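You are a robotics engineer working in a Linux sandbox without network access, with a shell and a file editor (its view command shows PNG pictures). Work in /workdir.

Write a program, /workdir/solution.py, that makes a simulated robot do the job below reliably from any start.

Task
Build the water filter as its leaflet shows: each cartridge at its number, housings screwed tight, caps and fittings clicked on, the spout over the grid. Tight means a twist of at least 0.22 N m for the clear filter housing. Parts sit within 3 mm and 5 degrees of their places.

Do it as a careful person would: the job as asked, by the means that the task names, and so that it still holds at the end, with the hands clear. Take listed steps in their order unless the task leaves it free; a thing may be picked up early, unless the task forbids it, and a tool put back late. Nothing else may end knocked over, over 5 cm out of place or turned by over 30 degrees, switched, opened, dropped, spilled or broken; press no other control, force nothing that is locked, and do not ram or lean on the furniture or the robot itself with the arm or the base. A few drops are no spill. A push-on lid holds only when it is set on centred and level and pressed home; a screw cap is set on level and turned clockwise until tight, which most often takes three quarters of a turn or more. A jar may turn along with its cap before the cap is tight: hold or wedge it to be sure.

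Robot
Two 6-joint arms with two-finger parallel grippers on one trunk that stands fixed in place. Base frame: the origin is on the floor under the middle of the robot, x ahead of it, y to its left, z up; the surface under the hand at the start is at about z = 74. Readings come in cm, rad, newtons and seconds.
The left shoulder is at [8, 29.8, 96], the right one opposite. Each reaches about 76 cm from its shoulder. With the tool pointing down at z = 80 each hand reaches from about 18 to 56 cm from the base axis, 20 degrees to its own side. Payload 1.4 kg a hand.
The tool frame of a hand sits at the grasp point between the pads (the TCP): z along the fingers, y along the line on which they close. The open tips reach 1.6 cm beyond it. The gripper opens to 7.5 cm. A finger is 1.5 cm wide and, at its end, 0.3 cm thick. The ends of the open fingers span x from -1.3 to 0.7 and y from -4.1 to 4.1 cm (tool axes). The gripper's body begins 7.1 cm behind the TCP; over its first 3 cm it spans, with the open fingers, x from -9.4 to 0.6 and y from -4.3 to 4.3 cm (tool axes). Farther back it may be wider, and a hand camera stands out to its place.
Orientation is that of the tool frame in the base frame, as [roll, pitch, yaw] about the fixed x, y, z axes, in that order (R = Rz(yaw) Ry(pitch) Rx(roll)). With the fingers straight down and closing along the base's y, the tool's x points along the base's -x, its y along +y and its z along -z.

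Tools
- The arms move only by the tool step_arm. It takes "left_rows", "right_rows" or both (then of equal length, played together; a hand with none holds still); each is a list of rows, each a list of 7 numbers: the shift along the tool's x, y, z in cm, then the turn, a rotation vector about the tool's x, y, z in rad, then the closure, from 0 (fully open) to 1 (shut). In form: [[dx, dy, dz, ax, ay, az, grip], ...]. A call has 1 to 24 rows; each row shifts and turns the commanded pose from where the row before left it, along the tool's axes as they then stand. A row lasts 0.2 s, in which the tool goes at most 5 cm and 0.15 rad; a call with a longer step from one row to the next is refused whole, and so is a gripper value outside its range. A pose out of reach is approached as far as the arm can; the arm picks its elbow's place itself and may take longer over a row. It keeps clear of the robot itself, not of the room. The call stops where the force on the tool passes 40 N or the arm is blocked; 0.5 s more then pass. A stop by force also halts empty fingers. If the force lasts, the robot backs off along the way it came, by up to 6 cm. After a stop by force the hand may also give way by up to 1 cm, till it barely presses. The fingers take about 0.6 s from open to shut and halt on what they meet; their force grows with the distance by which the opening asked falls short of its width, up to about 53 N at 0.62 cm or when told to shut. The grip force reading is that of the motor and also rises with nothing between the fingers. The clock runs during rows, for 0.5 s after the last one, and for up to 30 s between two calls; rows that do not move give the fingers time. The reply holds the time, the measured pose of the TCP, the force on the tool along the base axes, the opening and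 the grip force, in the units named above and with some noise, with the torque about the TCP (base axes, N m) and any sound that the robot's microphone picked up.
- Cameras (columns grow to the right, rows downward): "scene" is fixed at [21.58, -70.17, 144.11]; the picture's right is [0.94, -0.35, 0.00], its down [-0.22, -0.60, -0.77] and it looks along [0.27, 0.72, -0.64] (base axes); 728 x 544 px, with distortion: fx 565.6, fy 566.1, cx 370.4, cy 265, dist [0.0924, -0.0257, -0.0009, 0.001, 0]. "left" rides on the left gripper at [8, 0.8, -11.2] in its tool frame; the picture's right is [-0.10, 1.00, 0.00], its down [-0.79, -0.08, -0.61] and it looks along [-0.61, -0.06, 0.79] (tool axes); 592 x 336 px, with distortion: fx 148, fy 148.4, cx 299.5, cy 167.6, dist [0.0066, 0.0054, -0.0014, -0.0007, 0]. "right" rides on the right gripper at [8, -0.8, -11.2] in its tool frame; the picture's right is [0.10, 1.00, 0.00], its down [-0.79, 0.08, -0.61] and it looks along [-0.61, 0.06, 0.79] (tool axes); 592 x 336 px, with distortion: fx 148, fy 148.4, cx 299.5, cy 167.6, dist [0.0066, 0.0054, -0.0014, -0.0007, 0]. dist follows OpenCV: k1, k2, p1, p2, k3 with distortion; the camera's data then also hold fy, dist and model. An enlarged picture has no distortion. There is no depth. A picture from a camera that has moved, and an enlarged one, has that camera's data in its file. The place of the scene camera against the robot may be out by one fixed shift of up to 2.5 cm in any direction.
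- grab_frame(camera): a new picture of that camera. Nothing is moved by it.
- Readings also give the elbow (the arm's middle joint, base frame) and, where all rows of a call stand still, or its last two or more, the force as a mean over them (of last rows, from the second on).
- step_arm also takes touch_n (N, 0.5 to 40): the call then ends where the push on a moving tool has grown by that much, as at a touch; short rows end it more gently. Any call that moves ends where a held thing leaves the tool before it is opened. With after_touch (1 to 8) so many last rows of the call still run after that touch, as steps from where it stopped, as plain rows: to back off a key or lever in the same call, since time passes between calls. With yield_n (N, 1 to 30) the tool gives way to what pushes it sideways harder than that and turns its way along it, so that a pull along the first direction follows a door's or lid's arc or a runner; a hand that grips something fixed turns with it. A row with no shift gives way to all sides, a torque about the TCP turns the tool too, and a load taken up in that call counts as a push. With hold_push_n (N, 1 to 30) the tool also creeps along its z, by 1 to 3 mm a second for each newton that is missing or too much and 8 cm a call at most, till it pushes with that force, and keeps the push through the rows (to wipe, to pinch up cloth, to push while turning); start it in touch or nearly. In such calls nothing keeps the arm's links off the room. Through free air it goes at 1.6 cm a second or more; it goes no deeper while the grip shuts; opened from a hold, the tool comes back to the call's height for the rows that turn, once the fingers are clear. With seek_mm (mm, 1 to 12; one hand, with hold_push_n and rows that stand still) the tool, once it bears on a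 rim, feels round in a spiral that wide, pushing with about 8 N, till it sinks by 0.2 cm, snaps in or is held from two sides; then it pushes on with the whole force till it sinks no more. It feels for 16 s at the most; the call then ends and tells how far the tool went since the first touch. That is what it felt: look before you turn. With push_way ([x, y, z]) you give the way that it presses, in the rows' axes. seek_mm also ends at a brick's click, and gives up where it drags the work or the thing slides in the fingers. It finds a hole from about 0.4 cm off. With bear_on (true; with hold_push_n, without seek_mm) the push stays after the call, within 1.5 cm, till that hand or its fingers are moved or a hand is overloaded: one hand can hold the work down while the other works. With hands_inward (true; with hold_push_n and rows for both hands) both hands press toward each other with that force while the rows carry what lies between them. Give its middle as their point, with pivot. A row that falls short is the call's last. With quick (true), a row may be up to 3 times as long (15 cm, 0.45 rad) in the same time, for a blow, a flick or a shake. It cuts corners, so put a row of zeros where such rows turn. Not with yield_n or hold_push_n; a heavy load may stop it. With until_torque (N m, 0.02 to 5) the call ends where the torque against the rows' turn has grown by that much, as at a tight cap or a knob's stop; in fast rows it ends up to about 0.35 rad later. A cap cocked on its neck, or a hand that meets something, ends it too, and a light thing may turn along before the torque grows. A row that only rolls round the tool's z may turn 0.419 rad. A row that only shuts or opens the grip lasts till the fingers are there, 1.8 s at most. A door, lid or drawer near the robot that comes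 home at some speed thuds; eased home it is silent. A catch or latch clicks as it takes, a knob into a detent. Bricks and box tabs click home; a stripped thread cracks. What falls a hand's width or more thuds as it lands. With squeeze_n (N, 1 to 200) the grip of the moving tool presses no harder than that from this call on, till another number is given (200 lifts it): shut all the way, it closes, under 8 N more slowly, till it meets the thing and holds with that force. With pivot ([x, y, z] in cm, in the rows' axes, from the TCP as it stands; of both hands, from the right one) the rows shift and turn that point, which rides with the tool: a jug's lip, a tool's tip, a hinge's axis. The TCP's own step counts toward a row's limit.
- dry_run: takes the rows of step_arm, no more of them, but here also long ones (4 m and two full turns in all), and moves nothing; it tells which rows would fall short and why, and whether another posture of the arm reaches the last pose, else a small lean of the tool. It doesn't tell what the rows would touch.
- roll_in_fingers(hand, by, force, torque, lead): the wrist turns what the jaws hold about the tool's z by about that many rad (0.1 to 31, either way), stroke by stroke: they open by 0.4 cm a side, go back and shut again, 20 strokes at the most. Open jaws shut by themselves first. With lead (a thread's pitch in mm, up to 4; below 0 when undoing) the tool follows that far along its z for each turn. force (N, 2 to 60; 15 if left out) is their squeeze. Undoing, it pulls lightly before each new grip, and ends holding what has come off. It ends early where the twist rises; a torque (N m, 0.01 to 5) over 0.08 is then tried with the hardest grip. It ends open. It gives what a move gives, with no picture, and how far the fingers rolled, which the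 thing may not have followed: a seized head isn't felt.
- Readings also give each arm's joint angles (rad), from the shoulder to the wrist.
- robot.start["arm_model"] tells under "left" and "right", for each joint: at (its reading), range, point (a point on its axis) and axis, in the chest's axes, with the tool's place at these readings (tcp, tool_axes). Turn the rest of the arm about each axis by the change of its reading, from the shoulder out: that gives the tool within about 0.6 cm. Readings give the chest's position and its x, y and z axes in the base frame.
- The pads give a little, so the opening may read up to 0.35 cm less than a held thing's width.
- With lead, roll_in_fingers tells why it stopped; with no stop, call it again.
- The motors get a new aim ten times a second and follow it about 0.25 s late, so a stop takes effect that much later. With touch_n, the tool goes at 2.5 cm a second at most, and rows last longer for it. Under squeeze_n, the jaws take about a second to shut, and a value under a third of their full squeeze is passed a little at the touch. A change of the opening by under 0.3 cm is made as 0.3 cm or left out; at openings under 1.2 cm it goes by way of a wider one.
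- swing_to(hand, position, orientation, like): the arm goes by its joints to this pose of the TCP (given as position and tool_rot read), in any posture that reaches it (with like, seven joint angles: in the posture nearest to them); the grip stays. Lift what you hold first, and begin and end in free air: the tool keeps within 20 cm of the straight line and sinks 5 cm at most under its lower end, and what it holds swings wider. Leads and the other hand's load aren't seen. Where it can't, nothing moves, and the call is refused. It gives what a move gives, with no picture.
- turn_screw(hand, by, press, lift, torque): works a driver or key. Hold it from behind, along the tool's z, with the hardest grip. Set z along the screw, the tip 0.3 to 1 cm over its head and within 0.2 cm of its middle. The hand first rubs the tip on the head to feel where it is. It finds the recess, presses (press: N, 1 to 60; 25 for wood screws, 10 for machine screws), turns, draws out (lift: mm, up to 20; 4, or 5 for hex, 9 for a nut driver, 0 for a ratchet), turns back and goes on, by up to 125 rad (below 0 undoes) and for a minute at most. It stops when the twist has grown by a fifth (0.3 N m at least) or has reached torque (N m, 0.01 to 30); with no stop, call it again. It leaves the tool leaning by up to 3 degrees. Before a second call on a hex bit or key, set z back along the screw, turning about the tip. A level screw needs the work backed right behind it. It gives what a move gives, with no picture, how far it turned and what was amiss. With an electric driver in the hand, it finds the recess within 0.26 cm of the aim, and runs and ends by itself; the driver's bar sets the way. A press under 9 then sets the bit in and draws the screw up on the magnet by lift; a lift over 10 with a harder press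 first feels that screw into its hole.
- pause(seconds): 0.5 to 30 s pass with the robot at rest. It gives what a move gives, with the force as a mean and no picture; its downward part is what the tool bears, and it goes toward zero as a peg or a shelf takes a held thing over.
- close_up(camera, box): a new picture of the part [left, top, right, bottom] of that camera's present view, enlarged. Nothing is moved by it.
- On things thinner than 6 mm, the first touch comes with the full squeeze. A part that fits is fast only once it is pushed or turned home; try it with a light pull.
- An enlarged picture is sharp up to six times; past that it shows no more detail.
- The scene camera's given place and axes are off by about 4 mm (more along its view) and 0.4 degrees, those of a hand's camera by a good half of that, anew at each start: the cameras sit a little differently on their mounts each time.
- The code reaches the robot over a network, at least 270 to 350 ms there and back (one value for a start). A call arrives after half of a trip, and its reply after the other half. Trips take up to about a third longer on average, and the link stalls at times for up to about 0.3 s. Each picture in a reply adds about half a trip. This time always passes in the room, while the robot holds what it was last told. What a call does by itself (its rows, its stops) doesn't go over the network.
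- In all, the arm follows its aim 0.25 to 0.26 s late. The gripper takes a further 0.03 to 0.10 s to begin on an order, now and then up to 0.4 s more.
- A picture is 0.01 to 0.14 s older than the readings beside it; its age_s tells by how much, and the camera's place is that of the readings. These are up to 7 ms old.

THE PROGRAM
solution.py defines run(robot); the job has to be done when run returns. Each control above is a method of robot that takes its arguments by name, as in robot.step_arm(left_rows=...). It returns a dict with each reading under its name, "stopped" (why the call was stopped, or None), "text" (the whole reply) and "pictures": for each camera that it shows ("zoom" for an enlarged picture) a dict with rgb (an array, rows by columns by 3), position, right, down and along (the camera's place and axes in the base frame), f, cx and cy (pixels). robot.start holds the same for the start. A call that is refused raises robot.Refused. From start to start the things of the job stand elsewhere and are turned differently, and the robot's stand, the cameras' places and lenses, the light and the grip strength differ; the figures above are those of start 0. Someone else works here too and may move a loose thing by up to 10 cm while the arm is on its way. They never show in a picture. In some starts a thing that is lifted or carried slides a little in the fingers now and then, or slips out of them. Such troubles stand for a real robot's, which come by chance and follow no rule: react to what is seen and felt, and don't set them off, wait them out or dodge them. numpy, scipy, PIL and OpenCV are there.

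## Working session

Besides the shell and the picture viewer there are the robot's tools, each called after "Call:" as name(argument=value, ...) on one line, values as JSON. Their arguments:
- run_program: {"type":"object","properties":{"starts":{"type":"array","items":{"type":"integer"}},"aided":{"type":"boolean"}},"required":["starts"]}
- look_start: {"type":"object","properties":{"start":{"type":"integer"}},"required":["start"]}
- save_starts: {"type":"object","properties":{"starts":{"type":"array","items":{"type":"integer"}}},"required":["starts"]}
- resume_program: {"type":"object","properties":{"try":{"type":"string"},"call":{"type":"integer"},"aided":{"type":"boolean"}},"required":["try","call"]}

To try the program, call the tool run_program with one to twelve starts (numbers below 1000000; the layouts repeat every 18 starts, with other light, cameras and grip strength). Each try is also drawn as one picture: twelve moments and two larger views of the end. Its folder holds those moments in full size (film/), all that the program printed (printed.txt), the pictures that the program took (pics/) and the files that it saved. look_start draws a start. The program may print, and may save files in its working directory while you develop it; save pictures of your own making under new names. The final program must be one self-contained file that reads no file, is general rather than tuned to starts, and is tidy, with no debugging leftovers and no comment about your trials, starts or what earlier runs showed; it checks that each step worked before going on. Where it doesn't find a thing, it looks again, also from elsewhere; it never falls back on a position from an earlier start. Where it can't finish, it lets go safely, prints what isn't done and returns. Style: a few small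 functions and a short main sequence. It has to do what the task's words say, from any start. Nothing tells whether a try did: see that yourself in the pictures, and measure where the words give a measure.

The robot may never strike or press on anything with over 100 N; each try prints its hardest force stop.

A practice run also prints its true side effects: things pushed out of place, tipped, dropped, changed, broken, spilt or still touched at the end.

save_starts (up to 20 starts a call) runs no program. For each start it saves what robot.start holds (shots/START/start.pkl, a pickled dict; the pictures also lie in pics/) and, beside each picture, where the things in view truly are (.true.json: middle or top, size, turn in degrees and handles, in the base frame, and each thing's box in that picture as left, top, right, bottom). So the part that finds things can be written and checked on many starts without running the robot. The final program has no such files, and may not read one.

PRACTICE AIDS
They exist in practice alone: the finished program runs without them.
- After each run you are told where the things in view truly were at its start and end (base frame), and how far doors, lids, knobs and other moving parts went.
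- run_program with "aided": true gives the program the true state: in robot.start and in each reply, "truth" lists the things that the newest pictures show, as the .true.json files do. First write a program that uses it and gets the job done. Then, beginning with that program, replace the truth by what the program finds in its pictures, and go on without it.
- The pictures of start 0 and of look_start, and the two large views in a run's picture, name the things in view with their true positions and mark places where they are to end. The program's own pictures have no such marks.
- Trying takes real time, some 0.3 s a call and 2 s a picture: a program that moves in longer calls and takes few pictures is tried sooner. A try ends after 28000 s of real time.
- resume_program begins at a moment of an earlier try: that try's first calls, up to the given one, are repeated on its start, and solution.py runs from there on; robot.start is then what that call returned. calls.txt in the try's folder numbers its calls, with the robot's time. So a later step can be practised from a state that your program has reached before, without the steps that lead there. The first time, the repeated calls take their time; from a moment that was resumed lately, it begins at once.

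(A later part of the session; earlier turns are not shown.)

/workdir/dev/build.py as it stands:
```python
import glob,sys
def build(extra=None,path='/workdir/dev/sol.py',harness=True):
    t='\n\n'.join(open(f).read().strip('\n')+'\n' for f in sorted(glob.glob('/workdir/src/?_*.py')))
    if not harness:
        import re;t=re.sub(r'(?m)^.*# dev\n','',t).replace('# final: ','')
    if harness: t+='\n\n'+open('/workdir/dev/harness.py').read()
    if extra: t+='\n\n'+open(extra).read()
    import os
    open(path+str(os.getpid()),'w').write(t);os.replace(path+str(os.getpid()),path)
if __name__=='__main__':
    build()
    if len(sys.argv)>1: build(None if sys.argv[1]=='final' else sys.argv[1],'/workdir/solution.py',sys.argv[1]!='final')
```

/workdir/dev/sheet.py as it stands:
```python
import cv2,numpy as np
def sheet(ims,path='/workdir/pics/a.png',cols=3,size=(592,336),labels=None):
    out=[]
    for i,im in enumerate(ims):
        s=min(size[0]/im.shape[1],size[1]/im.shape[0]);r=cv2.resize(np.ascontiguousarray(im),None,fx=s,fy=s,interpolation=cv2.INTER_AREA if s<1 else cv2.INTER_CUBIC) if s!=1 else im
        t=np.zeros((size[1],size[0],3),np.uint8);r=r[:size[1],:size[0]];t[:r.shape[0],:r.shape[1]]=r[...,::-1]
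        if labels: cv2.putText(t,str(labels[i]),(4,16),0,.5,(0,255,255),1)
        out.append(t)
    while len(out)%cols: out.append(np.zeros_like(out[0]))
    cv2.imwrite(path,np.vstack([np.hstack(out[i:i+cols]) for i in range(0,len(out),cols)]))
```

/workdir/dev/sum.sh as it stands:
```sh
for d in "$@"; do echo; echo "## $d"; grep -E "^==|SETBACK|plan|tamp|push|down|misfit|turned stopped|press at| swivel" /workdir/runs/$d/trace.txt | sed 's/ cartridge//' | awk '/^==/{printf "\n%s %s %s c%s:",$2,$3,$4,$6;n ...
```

View /workdir/pics/a.png

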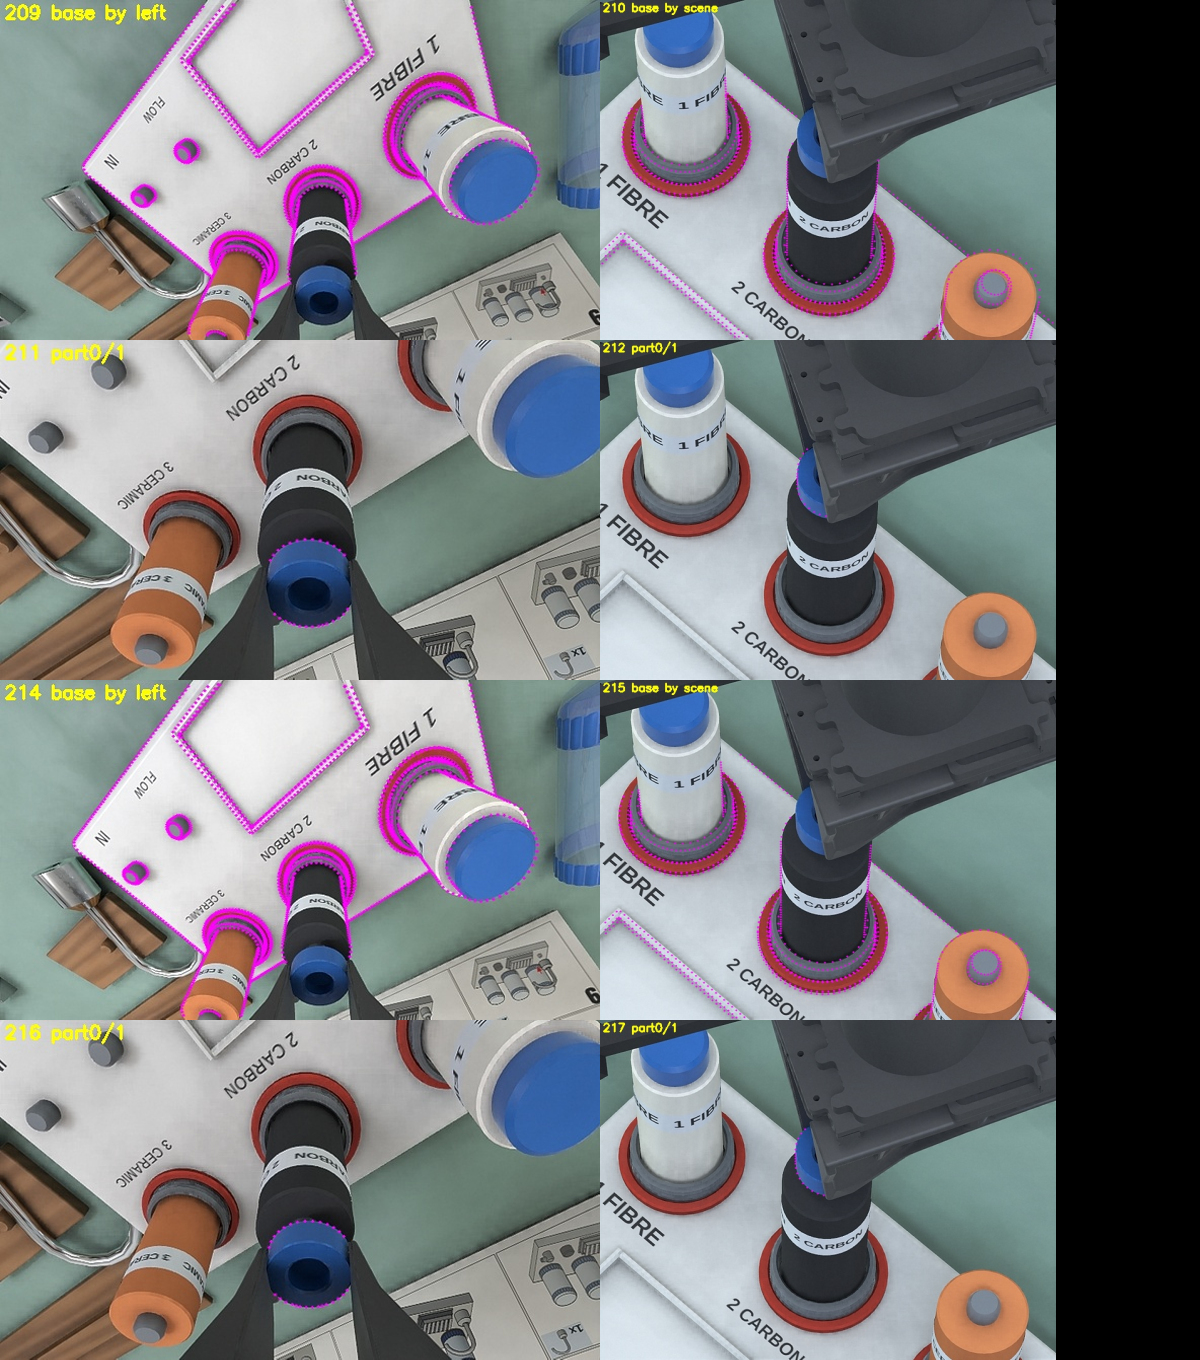

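```bash
cd /workdir; cat src/b_shapes.py; for d in runs/04*_start* runs/03*_start*; do [ -f $d/calls.log ] && echo "$d $(grep -c 'left the tool' $d/calls.log) $(grep 'left the tool' $d/calls.log | cut -d' ' -f1 | tr '\n' ' ')"; done
```

```text
# ---------------------------------------------------------------- shapes

def hull(points):
    """The face planes of a convex hull, and samples of its edges: point, direction and both normals."""
    body = ConvexHull(points)
    planes, samples = body.equations, []
    for face, neighbours in enumerate(body.neighbors):
        for corner, other in enumerate(neighbours):
            if face < other and planes[face, :3] @ planes[other, :3] < 1 - 1e-6:
                a, b = points[np.delete(body.simplices[face], corner)]
                count = max(1, round(norm(b - a) / .25))
                samples += [(a + (b - a) * t, unit(b - a), planes[face, :3], planes[other, :3])
                            for t in (np.arange(count) + .5) / count]
    return np.unique(planes.round(5), axis=0), np.array(samples)


def scatter(points, count, gap):
    """Up to count of the points, evenly spread and at least gap apart."""
    chosen, far = [0], norm(points - points[0], axis=1)
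    while len(chosen) < count and far.max() > gap:
        chosen.append(far.argmax())
        far = np.minimum(far, norm(points - points[chosen[-1]], axis=1))
    return points[chosen]


def span(planes, points, rays, margin):
    """From where to where, between 0 and 1, each ray runs within a convex body that is grown by a margin."""
    planes = planes.astype(np.float32)
    slope = planes[:, :3] @ rays.T
    cross = (margin - planes[:, 3:] - planes[:, :3] @ points.T) / np.where(slope == 0, 1e-9, slope)
    return np.where(slope < 0, cross, 0).max(0, initial=0), np.where(slope < 0, 1, cross).min(0, initial=1)


class Solid:
    """A convex piece of a shape, maybe with a convex hollow. With along, only edges that run that way show."""

    def __init__(self, colour, points, hollow=None, along=None):
        self.colour, self.points = colour, points
        self.planes, self.edges = hull(points)
        self.hollow = np.array([[0, 0, 1, 1e3]])
        if hollow is not None:
            walls, rims = hull(hollow)
            self.hollow = walls[norm(walls[:, None] - self.planes, axis=2).min(1) > 1e-3]
            rims = rims[(rims[:, 2] * rims[:, 3]).sum(1) < .85]
            rims[:, 3] = -rims[:, 2]
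            self.edges = np.vstack([self.edges, rims])
        if along is not None:
            self.edges = self.edges[abs(self.edges[:, 1] @ unit(np.asarray(along))) > .3]

    def moved(self, frame):
        solid = copy(self)
        solid.points, solid.edges = apply(frame, self.points), self.edges @ frame[:3, :3].T
        solid.edges[:, 0] += frame[:3, 3]
        solid.planes, solid.hollow = self.planes @ inv(frame), self.hollow @ inv(frame)
        return solid

    def holds(self, points, margin):
        depth = [(points @ planes[:, :3].T + planes[:, 3]).max(-1) for planes in (self.planes, self.hollow)]
        return (depth[0] < margin) & (depth[1] > -margin)

    def cuts(self, points, rays, margin):
        """Which of these rays meet the solid between their points and their ends."""
        enter, leave = span(self.planes, points, rays, margin)
        enter_hollow, leave_hollow = span(self.hollow, points, rays, -margin)
        return (enter < leave) & ((enter < enter_hollow) | (leave > leave_hollow))


def lathe(*profile, at=(0, 0, 0), sides=36):
    """Points of the body of revolution with this profile of (radius, height)."""
    return np.array([(r * np.cos(a), r * np.sin(a), z) for r, z in profile for a in circle(sides)]) + at


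def block(length, width, bottom, top, at=(0, 0, 0)):
    return np.array([(i * length / 2, j * width / 2, z) for i in (-1, 1) for j in (-1, 1) for z in (bottom, top)]) + at


def bent_tube(colour, centre, bend, radius, angles):
    """Solids of a tube that runs round the z axis of the frame centre."""
    section = apply(pose((bend, 0, 0), (PI / 2, 0, 0)), lathe((radius, 0), sides=24))
    cuts = apply(centre @ spin('z', angles), section)
    solids = [Solid(colour, np.vstack(pair)) for pair in zip(cuts, cuts[1:])]
    for solid, a, b in zip(solids, cuts, cuts[1:]):
        solid.edges = solid.edges[abs(solid.edges[:, 1] @ unit(b.mean(0) - a.mean(0))) > .9]
    return solids


class Shape:
    """A rigid body made of solids: what it hides, its outline from a viewpoint and how far points are from it."""
    see_through = None

    def __init__(self, *solids):
        self.solids = solids
        self.edges = np.vstack([solid.edges for solid in solids])
        self.points = np.vstack([solid.points for solid in solids])
        self.low, self.high = self.points.min(0), self.points.max(0)
        self.middle = (self.low + self.high) / 2
        self.radius = norm(self.points - self.middle, axis=1).max()

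    @cached_property
    def opaque(self):
        """The solids that can't be seen through, and the middles and radii of balls round them."""
        solids = [solid for solid in self.solids if solid.colour != self.see_through]
        middles = np.array([(solid.points.min(0) + solid.points.max(0)) / 2 for solid in solids])
        return solids, middles, np.array([norm(s.points - middle, axis=1).max() for s, middle in zip(solids, middles)])

    def hides(self, points, eye, margin):
        solids, middles, radii = self.opaque
        along = (middles - eye) @ unit(points - eye).T
        near = ((middles - eye) ** 2).sum(1)[:, None] - along ** 2 < (radii[:, None] + max(margin, 0)) ** 2
        near &= along - radii[:, None] - margin < norm(points - eye, axis=1)
        hidden, points, rays = np.zeros(len(points), bool), np.float32(points), np.float32(eye - points)
        for solid, open_yet in zip(solids, near):
            open_yet &= ~hidden
            if open_yet.any():
                hidden[open_yet] = solid.cuts(points[open_yet], rays[open_yet], margin)
        return hidden

    def outline(self, eye, up):
        """Points and directions of the edges that show where nothing hides them; steel also mirrors the horizon."""
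        points, ways, *normals = self.edges.transpose(1, 0, 2)
        rays = unit(eye - points)
        facing, creased = (rays * normals).sum(2), np.prod(normals, 0).sum(1) < .6
        skyward = 2 * facing * (normals @ up) - rays @ up + .03
        mirroring = (self.solids[0].colour == 'steel') & (skyward.prod(0) < 0)
        shows = (facing.prod(0) < 0) | ((creased | mirroring) & (facing[0] > 0))
        return points[shows], ways[shows]

    @cached_property
    def grid(self):
        """Cell size, and for each cell the number of its solid (0 for none) and the distance to the shape."""
        cell = max(.1, (self.high - self.low).prod() ** (1 / 3) / 90)
        owner = np.zeros(np.rint((self.high - self.low) / cell).astype(int) + 1, np.uint8)
        for number, solid in enumerate(self.solids, 1):
            first, last = (np.rint((f(solid.points, 0) - self.low) / cell).astype(int) for f in (np.min, np.max))
            for layer in range(first[2], last[2] + 1):
                index = np.mgrid[first[0]:last[0] + 1, first[1]:last[1] + 1, layer:layer + 1].reshape(3, -1).T
                owner[tuple(index[solid.holds(self.low + index * cell, cell / 2)].T)] = number
        return cell, owner, (ndimage.distance_transform_edt(owner == 0) * cell).astype(np.float32)

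    def distance(self, points):
        cell, _, distances = self.grid
        inside = np.clip(points, self.low, self.high)
        index = np.rint((inside - self.low) / cell).astype(int)
        return np.hypot(distances[index[..., 0], index[..., 1], index[..., 2]], norm(points - inside, axis=-1))

    @cached_property
    def skin(self):
        """Points spread evenly over the shape's edges."""
        return scatter(self.edges[:, 0], 90, .5)


class Body:
    """A shape at a pose."""

    def __init__(self, shape, frame):
        self.shape, self.frame = shape, frame

    @property
    def middle(self):
        return apply(self.frame, [self.shape.middle])[0]

    def hides(self, points, eye, margin):
        local = apply(inv(self.frame), np.vstack([eye, points]))
        return self.shape.hides(local[1:], local[0], margin)
runs/040_start31 0 
runs/040_start32 0 
runs/040_start35 0 
runs/043_start102 0 
runs/043_start103 0 
runs/043_start106 0 
runs/043_start108 0 
runs/043_start111 1 302 
runs/043_start117 0 
runs/031_start0 0 
runs/033_start0 0 
runs/033_start7 0 
runs/033_start9 0 
runs/034_start21 0 
runs/034_start28 0 
runs/034_start34 0 
runs/035_start38 0 
runs/035_start51 0 
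runs/035_start52 0 
runs/036_start18 0 
runs/036_start19 1 1071 
runs/036_start70 0 
```

```bash
cd /workdir; bash dev/sum.sh 043_start102 043_start103 043_start106 043_start108 043_start117 | cut -c1-200; cat dev/dv.py; cat dev/show.py
```

```text
## 043_start102
 P(l 14.07 st)
0 ring 0 c89: P(r 6.29) [0.31 0.63 0.05 0. ]
1 ring 0 c117: P(r 4.81) [ 0.5 17.79 17.39 0. ] T T [0.28 0.78 0.01 0. ]
2 ring 0 c164: P(r 4.48) [ 1.42 20.01 20.04 0. ] T T [0.85 0.06 0.02 0. ]
3 white 0 c216: P(l 3.16) d d [0.32 0.66 0.04 0. ]
4 black 0 c257: P(l 2.81) d d [0.32 0.27 0.04 0. ]
5 orange 0 c296: P(l 3.65) d d d d [0.68 0.17 0.16 0. ]
6 cap 0 c375: P(l 4.78) d p19 p23 [0.23 0.28 0.01 0. ]
7 cap 0 c410: P(l 5.64) d p19 [0.13 0.1 0. 0. ]
8 cap 0 c454: P(l 6.62) d p19 [0.25 0.14 0. 0. ]
9 housing 0 c503: P(l 5.58) d t0.05 t0.78 [0.24 1.08 0.06 0. ]
10 housing 0 c627: P(l 3.81) d t0.75 [0.34 1.36 0.2 0. ]
11 housing 0 c751: P(l 7.91) d << it does not stay on c 805>>
11 housing 1 c810: P(r 4.25) << the fingers did not get round it c 819>>
11 housing 2 c825: P(l 4.36) d t0.77 [0.23 0.99 0.3 0. ]
12 dish 0 c954: P(l 7.73) d [0.26 0.52 0.09 0.28]
13 grid 0 c989: P(r 4.81) d [1.27 0.05 0.07 0.82]
14 elbow 0 c1028: P(r 6.33) d d s158 s41 s0 p23 [0.14 0.91 0.01 1.01]
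15 knob 0 c1160: P(r 3.55) d d p18 [0.24 0.14 0.01 0. ]
16 spout 0 c1214: P(r 11.1 st) P(r 4.39) d d s118 s17 s1 p18 [0.28 0.07 0.09 0.23]
## 043_start103

0 ring 0 c77: P(r 5.05) << the fingers did not get round it c 89>>
0 ring 1 c101: P(r 5.12) [ 0.2 18.15 17.82 0. ] T T [ 0.39 13.91 12.02 0. ] T T [0.45 0.16 0.09 0. ]
1 ring 0 c160: P(r 4.62) [ 0.56 18.56 18.25 0. ] T T [ 0.78 13.35 10.56 0. ] T T [ 0.55 12.55 11.09 0. ] T T [0.59 0.11 0.06 0. ]
2 ring 0 c238: P(r 4.46) [0.51 0.04 0.02 0. ]
3 white 0 c263: P(l 3.09) d d [1.15 0.25 0.3 0. ]
4 black 0 c309: P(l 3.68) d d [0.39 0.77 0.04 0. ]
5 orange 0 c348: P(l 4.2) d d [0.18 0.13 0.13 0. ]
6 cap 0 c384: P(l 5.87) d d d d d d d << it does not go in c 487>>
6 cap 1 c503: P(l 6.35) d p23 [0.25 1.46 0.01 0. ]
7 cap 0 c540: P(l 6.59) d p22 [0.06 0.08 0. 0. ]
8 cap 0 c587: P(l 6.89) d p19 [0.18 0.04 0. 0. ]
9 housing 0 c625: P(l 4.04) d t0.02 t0.51 [0.34 1.97 0.04 0. ]
10 housing 0 c743: P(l 5.47) d t0.19 t0.52 [0.35 0.7 0.17 0. ]
11 housing 0 c876: P(l 4.85) d t0.64 [0.08 1.41 0.04 0. ]
12 dish 0 c992: P(r 7.89) d [0.36 0.28 0.1 1.43]
13 grid 0 c1020: P(r 5.43) d [0.69 0.18 0.08 0.54]
14 elbow 0 c1051: P(r 5.88) d d s-136 s0 p23 [0.26 0.18 0.03 0.47]
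15 knob 0 c1143: P(r 3.33) d d p22 [0.2 0.47 0. 0. ]
16 spout 0 c1187: P(r 5.98) d d d d d d d << it does not go in c 1302>>
16 spout 1 c1319: P(r 6.19) d d d s162 s17 s-1 p21 [0.46 0.47 0.12 1.53]
## 043_start106
 P(l 15.72 st)
0 ring 0 c92: P(r 14.63 st) P(l 5.41) [0.71 0.2 0.01 0. ]
1 ring 0 c145: P(r 5.27) [0.65 0.15 0.1 0. ]
2 ring 0 c174: P(r 4.98) [ 0.3 17.45 17. 0. ] T T [0.85 0.04 0.05 0. ]
3 white 0 c222: P(l 3.2) d d [0.39 0.96 0.05 0. ]
4 black 0 c263: P(l 3.55) d d [0.31 0.08 0.07 0. ]
5 orange 0 c305: P(l 4.04) d d d d [0.57 0.38 0.17 0. ]
6 cap 0 c386: P(l 5.81) d d p18 p22 [0.14 1.01 0. 0. ]
7 cap 0 c435: P(l 6.13) d p19 p25 [0.24 0.26 0.01 0. ]
8 cap 0 c505: P(l 6.97) << it is not seen where it should be c 536>>
8 cap 1 c542: s0 p20 p23 p30 p33 p38 press [0.39 0.17 1.51] p20 [0.22 0.11 0.01 0. ]
9 housing 0 c585: P(l 4.02) d t0.08 t0.2 t0.75 [0.45 1.85 0.11 0. ]
10 housing 0 c700: P(l 8.21) d t0.6 [0.25 1.23 0.23 0. ]
11 housing 0 c845: P(l 8.63 st) P(l 3.88) d t0.94 [0.65 0.06 0.01 0. ]
12 dish 0 c1008: P(l 8.3) d [0.22 0.75 0.16 0.38]
13 grid 0 c1048: P(r 5.9) d [0.94 0.13 0.04 0.21]
14 elbow 0 c1083: P(l 5.18) d d s-116 s1 s0 p16 [0.29 1.12 0.02 0.27]
15 knob 0 c1186: P(r 3.83) d d p21 [0.13 0.12 0.01 0. ]
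16 spout 0 c1243: P(r 4.96) d d s149 s13 s0 p20 p22 [0.36 1.06 0.26 0.73]
## 043_start108

0 ring 0 c75: P(r 5.91) [ 0.32 12.21 9.66 0. ] T T [0.43 0.27 0.01 0. ]
1 ring 0 c124: P(r 4.82) [ 1.95 21.34 21.11 0. ] T T [0.36 0.35 0.03 0. ]
2 ring 0 c176: P(r 4.67) [ 1.96 22.27 22.15 0. ] T T [0.53 0.93 0.07 0. ]
3 white 0 c219: P(l 3.22) d d d d [0.64 0.68 0.17 0. ]
4 black 0 c278: P(l 3.55) d d [0.87 0.09 0.2 0. ]
5 orange 0 c321: P(l 3.69) d d [0.89 0.42 0.25 0. ]
6 cap 0 c359: P(l 5.57) d p24 [0.47 0.1 0.01 0. ]
7 cap 0 c391: P(l 6.03) << it is not seen where it should be c 408>>
7 cap 1 c413: P(l 6.33) d p19 p24 [0.14 0.61 0. 0. ]
8 cap 0 c464: P(r 6.72) d d p21 [1.06 0.25 0.02 0. ]
9 housing 0 c546: P(l 8.9 st) P(l 3.55) d t0.52 [0.77 1.64 0.01 0. ]
10 housing 0 c688: P(l 4.17) d t0.69 [0.25 1.99 0.11 0. ]
11 housing 0 c819: P(l 4.5) d << it does not stay on c 866>>
11 housing 1 c871: P(r 4.05) d t0.42 [0.39 1.04 0.08 0. ]
12 dish 0 c979: P(l 7.47) d [0.5 0.56 0.15 0.47]
13 grid 0 c1011: P(r 4.82) d [0.32 0.14 0.17 0.16]
14 elbow 0 c1050: P(r 4.89) d d s167 s56 s0 p23 [0.13 1.24 0.03 0.07]
15 knob 0 c1187: P(r 3.51) d d p24 [0.24 0.51 0.01 0. ]
16 spout 0 c1238: P(r 7.68) d d d d d d d s165 s14 s1 s0 p18 p25 [0.28 0.7 0.16 0.12]
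## 043_start117

0 ring 0 c75: P(r 4.1) [0.48 0.73 0.02 0. ]
1 ring 0 c98: P(r 3.61) [0.2 0.03 0.01 0. ]
2 ring 0 c125: P(r 3.27) [0.24 0.59 0.03 0. ]
3 white 0 c150: P(l 2.49) d d [0.54 1.05 0.12 0. ]
4 black 0 c192: P(l 2.97) d d [0.28 0.28 0.05 0. ]
5 orange 0 c234: P(l 2.81) d d [0.6 0.19 0.18 0. ]
6 cap 0 c272: P(l 4.3) d p20 [0.26 0.32 0.01 0. ]
7 cap 0 c305: P(l 4.34) d p15 [0.21 0.38 0.01 0. ]
8 cap 0 c361: P(l 5.46) d p22 [0.23 0.11 0.01 0. ]
9 housing 0 c396: P(l 3.91) d t0.5 [1.04 2.06 0.74 0. ]
10 housing 0 c505: P(l 8.52 st) P(l 3.03) d t0.25 t0.53 [1.01 2.44 0.8 0. ]
11 housing 0 c650: P(l 6.99) d t0.33 t0.47 [0.45 1.31 0.13 0. ]
12 dish 0 c775: P(r 8.54) d [0.98 0.97 0.12 0.1 ]
13 grid 0 c812: P(r 5.25) d [0.09 0.21 0.13 0.12]
14 elbow 0 c845: P(r 17.16 st) P(r 10.59 st) P(r 9.92 st) P(r 5.11) d d s117 s43 s2 s0 p18 p24 [0.19 0.79 0.02 0.78]
15 knob 0 c1033: P(r 2.44) d d p17 p21 [0.15 0.74 0.01 0. ]
16 spout 0 c1089: P(r 4.89) d d s134 s16 s-4 s0 p21 p23 p25 p29 p28 << it has not clicked c 1214>>
16 spout 1 c1219: << it is not seen where it should be c 1226>>
16 spout 2 c1231: s-19 s0 p22 [0.46 0.86 0.18 0.5 ]
import os;os.environ["OMP_NUM_THREADS"]=os.environ["OPENBLAS_NUM_THREADS"]="1"
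import sys,pickle,json,time;sys.path.insert(0,'/workdir/dev')
import build as _b;_b.build()
from sol import *
from sheet import sheet
np.set_printoptions(precision=3,suppress=True,linewidth=200)
def campose(p):
    T=np.eye(4);u,_,v=np.linalg.svd(np.array([p['right'],p['down'],p['along']]).T);T[:3,:3]=u@v;T[:3,3]=p['position'];return T
def toolof(r,hand):
    T=np.eye(4);T[:3,:3]=Rotation.from_euler('xyz',r[hand+'_tool_rot']).as_matrix();T[:3,3]=r[hand+'_position'];return T
def draw(view,items,z=1,im=None,col=(255,0,255)):
    im=cv2.resize(view.rgb,None,fx=z,fy=z,interpolation=cv2.INTER_CUBIC) if im is None else im
    for shape,frame in items:
        P,n=view.outline(shape,frame)
        for u in (view.pixels(frame,P)+.5)*z-.5: cv2.circle(im,tuple(int(a) for a in np.round(u*16)),11,col,-1,cv2.LINE_AA,4)
    return im
def truth(s):
    out={}
    for c in('scene','left','right'):
        t=json.load(open(f'/workdir/shots/{s%18}/pics/000_{c}.true.json'));t=t if isinstance(t,list) else t.get('things',t)
        for x in t: out[tuple(x['centre'])]=x
    return list(out.values())
def rundir(s): return f'/workdir/runs/{"009" if s in (0,1,2,4,5,6,7,8) else "010"}_start{s}'
def survey(s):
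    if isinstance(s,int):
        S=load(rundir(s)+'/survey.pkl')
        for i,v in enumerate(S['views']):
            tool=v.camera@inv(S['arms'][i>6].mount);v.blockers=[Body(FINGERS[k],tool@pose((0,k*3.75,0))) for k in(-1,1)]
        return S
    import glob
    d='/workdir/runs/'+s;f=sorted(glob.glob(d+'/state*.pkl'),key=lambda f:int(f.split('state')[-1][:-4]))[0];b,n,_=load(f)
    k=sum(1 for l in open(d+'/calls.txt') if 'close_up' in l and int(l.split()[0])<=n);fs=sorted(glob.glob(d+'/pics/*_zoom.json'),key=lambda f:int(f.split('/')[-1].split('_')[0]))[k-14:k];views=[]
    for i,f in enumerate(fs):
        p=json.load(open(f));p['rgb']=cv2.imread(f[:-4]+'png')[...,::-1].copy();a=b.arms[i>6];a.note(campose(p)@inv(a.stated_mount));a.opening=7.5;views.append(View(p,a.camera,a.hand()))
    return dict(arms=b.arms,base=b.base.frame,views=views)
def ortho(views,x0,x1,y0,y1,z,k=10,how='near'):
    X,Y=np.meshgrid(np.arange(x1,x0,-1/k),np.arange(y1,y0,-1/k),indexing='ij');P=np.dstack([X,Y,X*0+z]);best=np.full(X.shape,-1.);im=np.zeros(X.shape+(3,),np.uint8)
    for v in views:
        at=v.pixels(np.eye(4),P);ok=((at>0)&(at<v.size-1)).all(-1);w=np.where(ok,unit(v.camera[:3,3]-P)[...,2],-2)
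        c=sample(v.rgb,at);m=w>best;im[m]=c[m];best[m]=w[m]
    return im
View.table=Camera.table=None;Arm.mishaps=[];Arm.snapped=False
import sys,cv2,glob
sys.path.insert(0,'/workdir/dev');from sheet import sheet
d='/workdir/runs/'+sys.argv[1]
ids=[]
for a in sys.argv[2].split(','): ids+=list(range(int(a.split('-')[0]),int(a.split('-')[-1])+1))
w=int(sys.argv[3]) if len(sys.argv)>3 else 400
ims=[cv2.imread(f'{d}/shot{i:03d}.jpg') for i in ids];sheet([i[...,::-1] for i in ims if i is not None],cols=min(len(ims),1600//w),size=(w,int(w*.568)))
```

```bash
cd /workdir; awk '/^== 6 cap 0/,/^== 7 cap 0/' runs/043_start103/trace.txt | grep -v "base by" | cut -c1-150 | head -70; echo; awk '/^== 16 spout 0/,/^== 16 spout 1/' runs/043_start103/trace.txt | grep -E "off|down|plan|grasp" | cut -c1-150
```

```text
== 6 cap 0 c 384 t 719.0
   wall 18.0 cpu 3.8 {'step_arm': 6.9, 'close_up': 2.8} MB 358
  inspect #184 cap sup 0.73 n 35 ov 0.68 d [-1.3 -0.7 -2.2] mm tilt 1.7
  plan left 5.87 2.82  lean 19.0 21.0 w 3
  part0/1 #186 cap sup 0.90 n 43 d [ 2.7 -1.3  1. ] mm tilt 0.1
   at [ 0.21  0.32 -0.11] 
   grasp 2.84 3
  part0/1 #187 cap sup 0.85 n 25 d [ 1.6 -1.4  1.8] mm tilt 0.4
  part0/2 #191 cap sup 0.58 n 30 d [ 0.7 -0.6  1.4] mm tilt 0.6
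   off 2 [ 1.39  3.6  22.68] [ 0.4 -0.3 -0.2] c 399
  part0/1 #196 cap sup 0.68 n 38 d [-0.2  0.9 -0.8] mm tilt 0.2
   off 0 [-0.36 -1.08 -0.52] [-0.5 -0.1  0.1] c 403
  part0/2 #201 cap sup 0.59 n 31 d [ 0.  -0.7  0.8] mm tilt 0.4
   down -0.3 [ 1.97 -1.02  5.33] 0.1 [-5.1, 2.7, -1.7] c 410
  part0/2 #206 cap sup 0.63 n 35 d [ 0.1  0.4 -0.1] mm tilt 0.2
   off 0 [-0.18 -0.51 -3.51] [-0.1 -0.1  0.1] c 415
  part0/2 #211 cap sup 0.58 n 32 d [0.4 0.2 0.4] mm tilt 0.3
   off 0 [-0.25 -0.52  0.58] [ 0.2 -0.   0.1] c 419
  part0/2 #216 cap sup 0.59 n 31 d [-0.1 -0.5  0.4] mm tilt 0.3
   down -0.3 [ 0.9  -0.46  4.75] 0.7 [-0.4, 0.0, 3.1] c 424
  part1/2 #221 cap sup 0.66 n 38 d [-1.2  1.5  0.7] mm tilt 0.4
   off 0 [ 2.19 -1.33  1.64] [-0.1  0.2 -0. ] c 429
  part0/2 #226 cap sup 0.59 n 33 d [-0.   0.   0.1] mm tilt 0.3
   down -0.3 [1.25 0.54 5.68] 0.6 [-2.3, 0.0, 3.4] c 437
  part0/2 #231 cap sup 0.59 n 32 d [0.1 0.1 0.3] mm tilt 0.6
   off 0 [-0.34  0.22 -0.88] [ 0.3  0.6 -0.1] c 443
  part1/2 #236 cap sup 0.61 n 35 d [-0.2 -0.4  0.4] mm tilt 2.5
   down -0.3 [2.59 1.73 7.23] 3.4 [-5.6, 2.2, -2.0] c 447
  part0/1 #241 cap sup 0.71 n 40 d [-0.1 -0.1 -0.4] mm tilt 0.8
   off 0 [ 0.25 -1.   -1.23] [-0.7 -0.7 -0.2] c 453
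  part0/1 #246 cap sup 0.73 n 41 d [-0.3 -0.3 -0.1] mm tilt 0.8
   down -0.3 [-0.    0.62 12.15] 0.9 [-4.9, 2.5, -2.1] c 462
  part0/1 #251 cap sup 0.70 n 40 d [ 0.1 -0.2  0.2] mm tilt 0.4
   off 0 [-0.56 -0.4  -1.63] [0.2 0.3 0.2] c 468
  part0/2 #256 cap sup 0.63 n 35 d [0.1 0.1 0.5] mm tilt 0.4
   down -0.3 [ 0.04 -0.53  6.49] 1.5 [-5.6, 3.2, -1.5] c 474
  part0/1 #261 cap sup 0.68 n 49 d [-0.2  0.7 -1.1] mm tilt 1.4
   off 0 [-0.63 -2.48 -2.53] [-0.9 -1.4 -0.1] c 480
  part0/2 #266 cap sup 0.63 n 46 d [ 0.2  0.1 -0. ] mm tilt 0.4
   down -0.3 [ 0.54 -1.77  7.57] 1.0 [-6.0, 3.0, -2.7] c 486
!! SETBACK it does not go in c 487
  find base #268  sup 0.28 n 51 d [ 2.7 -3.5  5.9] mm tilt 0.4
  find base #269  sup 0.79 n 72 d [-2.   7.7  5.3] mm tilt 1.2
  find base #270  sup 0.31 n 58 d [  9.7 -14.6  22.7] mm tilt 1.9
  find base #271  sup 0.62 n 48 d [ 47.   35.6 -16. ] mm tilt 1.1
  find base #272  sup 0.30 n 60 d [  5.5 -18.1  26.1] mm tilt 0.9
  find base #273  sup 0.80 n 1869 d [4.4 0.2 0.9] mm tilt 0.4
== 6 cap 1 c 503 t 893.1
   wall 23.3 cpu 4.4 {'step_arm': 9.8, 'close_up': 4.5} MB 358
  seat #279 cap sup 0.14 n 12 d [-0.4 -0.1 -1.4] mm tilt 0.1
   seat turn 3 4.25 was 4.25 [-0.42 -0.09 -0.35]
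  inspect #282 cap sup 0.65 n 34 ov 0.68 d [-0.8 -0.  -0.7] mm tilt 2.8
  plan left 6.35 3.28  lean 26.0 28.0 w 3
  part0/1 #284 cap sup 0.84 n 40 d [ 0.5 -1.8  2.5] mm tilt 0.1
   at [-0.06 -0.77 -0.26] 
   grasp 2.84 3
  part0/1 #285 cap sup 0.99 n 31 d [-0.5 -0.3  0.4] mm tilt 1.0
  part0/1 #288 cap sup 0.96 n 29 d [ 1.5 -0.2  0.8] mm tilt 0.8
   off 2 [ 3.68 -0.72 20.23] [0.1 0.3 0.2] c 526
  part0/1 #291 cap sup 0.91 n 27 d [ 0.2  0.6 -0.9] mm tilt 0.3
   off 0 [-0.36 -0.03  1.06] [-0.3  0.2  0.2] c 529
  part0/1 #295 cap sup 0.76 n 38 d [ 0.1  0.6 -0.6] mm tilt 0.3
   down -0.3 [ 1.04 -0.23  1.78] 0.5 [-0.9, 1.1, 4.8] c 533
   push [-3.2, 0.5, 23.2] [53.77 10.31 86.31] None
  part0/1 #300 cap sup 0.69 n 66 d [0.2 0.2 1.5] mm tilt 0.0
  misfit [0.25 1.46 0.01 0.  ]
== 7 cap 0 c 540 t 957.9

  plan right 5.98 3.11  lean 15.0 77.0 w 0.96
   grasp 0.9 0.96
   off 2 [-0.67  1.93 19.03] [-0.9 -0.1 -0.5] c 1209
   off 0 [-0.38  3.93 -0.93] [ 0.6  0.7 -0.9] c 1212
   off 0 [ 0.41  0.15 -1.84] [-0.   0.3 -0. ] c 1216
   down 0.6 [ 1.94  1.95 11.3 ] 1.2 [-0.9, 0.3, -1.7] c 1220
   off 0 [ 0.11 -1.11  0.89] [-0.2  0.2  0.7] c 1226
   down 0.6 [ 2.16  3.18 12.62] 1.3 [0.5, 0.5, 0.5] c 1232
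   off 0 [-1.86  1.62  1.71] [ 0.   0.6 -0.4] c 1237
   down 0.6 [ 3.1   4.23 13.04] 2.2 [1.0, -0.2, -0.1] c 1246
   off 0 [ 1.93 -1.01 -1.73] [-0.4 -0.6  1. ] c 1251
   down 0.6 [ 2.74  6.46 12.51] 1.2 [-0.3, -0.7, 0.6] c 1258
   off 0 [ 1.72  3.22 -1.18] [ 1.2 -0.9 -0.1] c 1262
   off 0 [ 1.2  -0.05 -2.62] [ 0.7 -1.9  1.1] c 1265
   down 0.6 [ 0.32  4.44 13.67] 2.3 [0.2, -1.0, -0.3] c 1270
   off 0 [ 4.35 -1.06 -2.37] [-0.   0.1 -3.3] c 1274
   off 0 [ 1.38 -0.73 -2.12] [0.4 0.  0.2] c 1278
   down 0.6 [ 1.98  2.29 13.31] 1.5 [-1.3, -1.0, -1.4] c 1286
   off 0 [-0.05  2.26  0.68] [ 0.2 -0.1 -0. ] c 1291
   down 0.6 [ 2.99  0.46 13.59] 1.2 [-0.5, -1.0, -1.4] c 1301
```

```bash
cd /workdir; awk '$1>=403 && $1<=440' runs/043_start103/calls.log | cut -c1-190; awk '$1>=1216 && $1<=1247' runs/043_start103/calls.log | cut -c1-190; python dev/show.py 043_start103 194-197,199-202,214-217 520
```

```text
404 758.8 step_arm left rows 1 {} p [52.35, 11.25, 89.36] F [2.3, -1.1, 0.6] w 2.84 None | 
405 759.9 step_arm left rows 1 {} p [52.38, 11.22, 89.38] F [1.9, -0.9, -0.5] w 2.84 None | 
406 760.9 step_arm left rows 1 {} p [52.33, 11.14, 89.35] F [1.9, -1.5, 1.2] w 2.84 None | 
407 762.8 step_arm left rows 3 {'touch_n': 10} p [52.51, 11.0, 88.71] F [-5.1, 2.7, -1.7] w 2.84 stopped in row 3 (left hand): the force on the tool changed by as much as was asked; the comm
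411 768.0 step_arm left rows 3 {} p [52.52, 10.97, 90.78] F [-5.3, 1.5, -1.3] w 2.84 None | 
412 769.4 step_arm left rows 2 {'touch_n': 16} p [52.28, 11.09, 89.15] F [5.9, -1.4, -0.1] w 2.84 None | 
416 774.8 step_arm left rows 2 {'touch_n': 16} p [52.24, 11.03, 89.55] F [0.6, -0.5, -2.2] w 2.84 None | 
420 779.6 step_arm left rows 1 {} p [52.2, 11.01, 89.64] F [1.5, 0.8, -1.3] w 2.84 None | 
421 781.7 step_arm left rows 3 {'touch_n': 10} p [52.3, 11.0, 88.68] F [-0.4, 0.0, 3.1] w 2.84 stopped in row 3 (left hand): the force on the tool changed by as much as was asked; the comman
425 786.9 step_arm left rows 3 {} p [52.34, 10.92, 90.7] F [-1.3, 1.9, -2.1] w 2.84 None | 
426 788.5 step_arm left rows 2 {'touch_n': 16} p [52.45, 11.14, 89.45] F [-0.2, 0.7, 1.1] w 2.84 None | 
430 793.4 step_arm left rows 1 {} p [52.6, 11.08, 89.41] F [-5.5, 2.3, -1.9] w 2.84 None | 
431 794.5 step_arm left rows 1 {} p [52.59, 11.09, 89.4] F [1.4, -0.2, 0.6] w 2.84 None | 
432 795.6 step_arm left rows 1 {} p [52.62, 11.1, 89.4] F [-1.8, 0.4, -1.2] w 2.84 None | 
433 796.7 step_arm left rows 1 {} p [52.64, 11.1, 89.41] F [-4.2, 1.3, -2.6] w 2.84 None | 
434 798.6 step_arm left rows 3 {'touch_n': 10} p [52.62, 11.1, 88.7] F [-2.3, 0.0, 3.4] w 2.84 stopped in row 3 (left hand): the force on the tool changed by as much as was asked; the comman
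438 803.9 step_arm left rows 3 {} p [52.61, 11.05, 90.42] F [-0.6, 0.3, -1.9] w 2.84 None | 
439 805.2 step_arm left rows 2 {'touch_n': 16} p [52.63, 11.23, 89.77] F [1.0, -0.4, 0.4] w 2.84 None | 
440 806.5 step_arm left rows 2 {'touch_n': 16} p [52.63, 11.29, 89.22] F [1.6, -1.4, 1.1] w 2.84 None | 
1217 2325.9 step_arm right rows 2 {'touch_n': 10} p [43.91, 10.32, 82.55] F [-0.8, -1.8, 0.5] w 0.9 None | 
1218 2326.9 step_arm right rows 1 {} p [43.88, 10.4, 82.62] F [-0.9, 0.3, -1.7] w 0.9 None | 
1221 2330.8 step_arm right rows 3 {} p [43.95, 10.45, 85.29] F [-0.4, -0.5, -2.8] w 0.9 None | 
1222 2332.8 step_arm right rows 3 {'touch_n': 16} p [43.5, 10.25, 83.09] F [-1.4, -0.3, -0.3] w 0.9 None | 
1223 2334.0 step_arm right rows 2 {'touch_n': 16} p [43.99, 10.19, 83.31] F [-1.8, -1.4, 0.5] w 0.9 None | 
1224 2335.4 step_arm right rows 2 {'touch_n': 16} p [43.68, 10.2, 83.12] F [-0.3, 0.5, 0.7] w 0.9 None | 
1227 2339.4 step_arm right rows 1 {} p [43.63, 10.13, 82.89] F [-0.6, -0.4, 0.4] w 0.9 None | 
1228 2340.4 step_arm right rows 1 {} p [43.72, 10.06, 82.91] F [-0.4, 1.1, -0.5] w 0.9 None | 
1229 2341.9 step_arm right rows 3 {'touch_n': 10} p [43.91, 10.29, 82.58] F [-2.4, -1.5, 1.7] w 0.9 None | 
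1230 2343.1 step_arm right rows 1 {} p [43.95, 10.32, 82.66] F [0.5, 0.5, 0.5] w 0.9 None | 
1233 2347.1 step_arm right rows 3 {} p [43.98, 10.47, 85.36] F [0.0, 0.7, -3.2] w 0.9 None | 
1234 2349.0 step_arm right rows 3 {'touch_n': 16} p [43.97, 9.83, 82.83] F [-0.3, -0.6, 0.8] w 0.9 None | 
1235 2350.4 step_arm right rows 2 {'touch_n': 16} p [44.0, 10.15, 83.12] F [-1.1, -1.3, 1.2] w 0.9 None | 
1238 2354.4 step_arm right rows 1 {} p [44.0, 10.19, 83.18] F [-1.0, -1.8, 0.7] w 0.9 None | 
1239 2355.5 step_arm right rows 1 {} p [43.8, 10.23, 83.02] F [-0.1, -0.5, 1.8] w 0.9 None | 
1240 2356.5 step_arm right rows 1 {} p [43.87, 10.15, 83.07] F [-0.7, -0.2, -0.5] w 0.9 None | 
1241 2357.6 step_arm right rows 1 {} p [43.84, 10.13, 83.03] F [1.3, 0.1, 0.0] w 0.9 None | 
1242 2358.7 step_arm right rows 1 {} p [43.76, 10.09, 82.94] F [-0.2, 0.6, -0.6] w 0.9 None | 
1243 2360.2 step_arm right rows 3 {'touch_n': 10} p [43.82, 10.32, 82.64] F [-1.4, -0.9, 3.2] w 0.9 None | 
1244 2361.3 step_arm right rows 1 {} p [43.69, 10.44, 82.64] F [1.0, -0.2, -0.1] w 0.9 None | 
1247 2365.4 step_arm right rows 3 {} p [43.65, 10.29, 85.05] F [0.7, 0.3, -2.4] w 0.9 None | 
```

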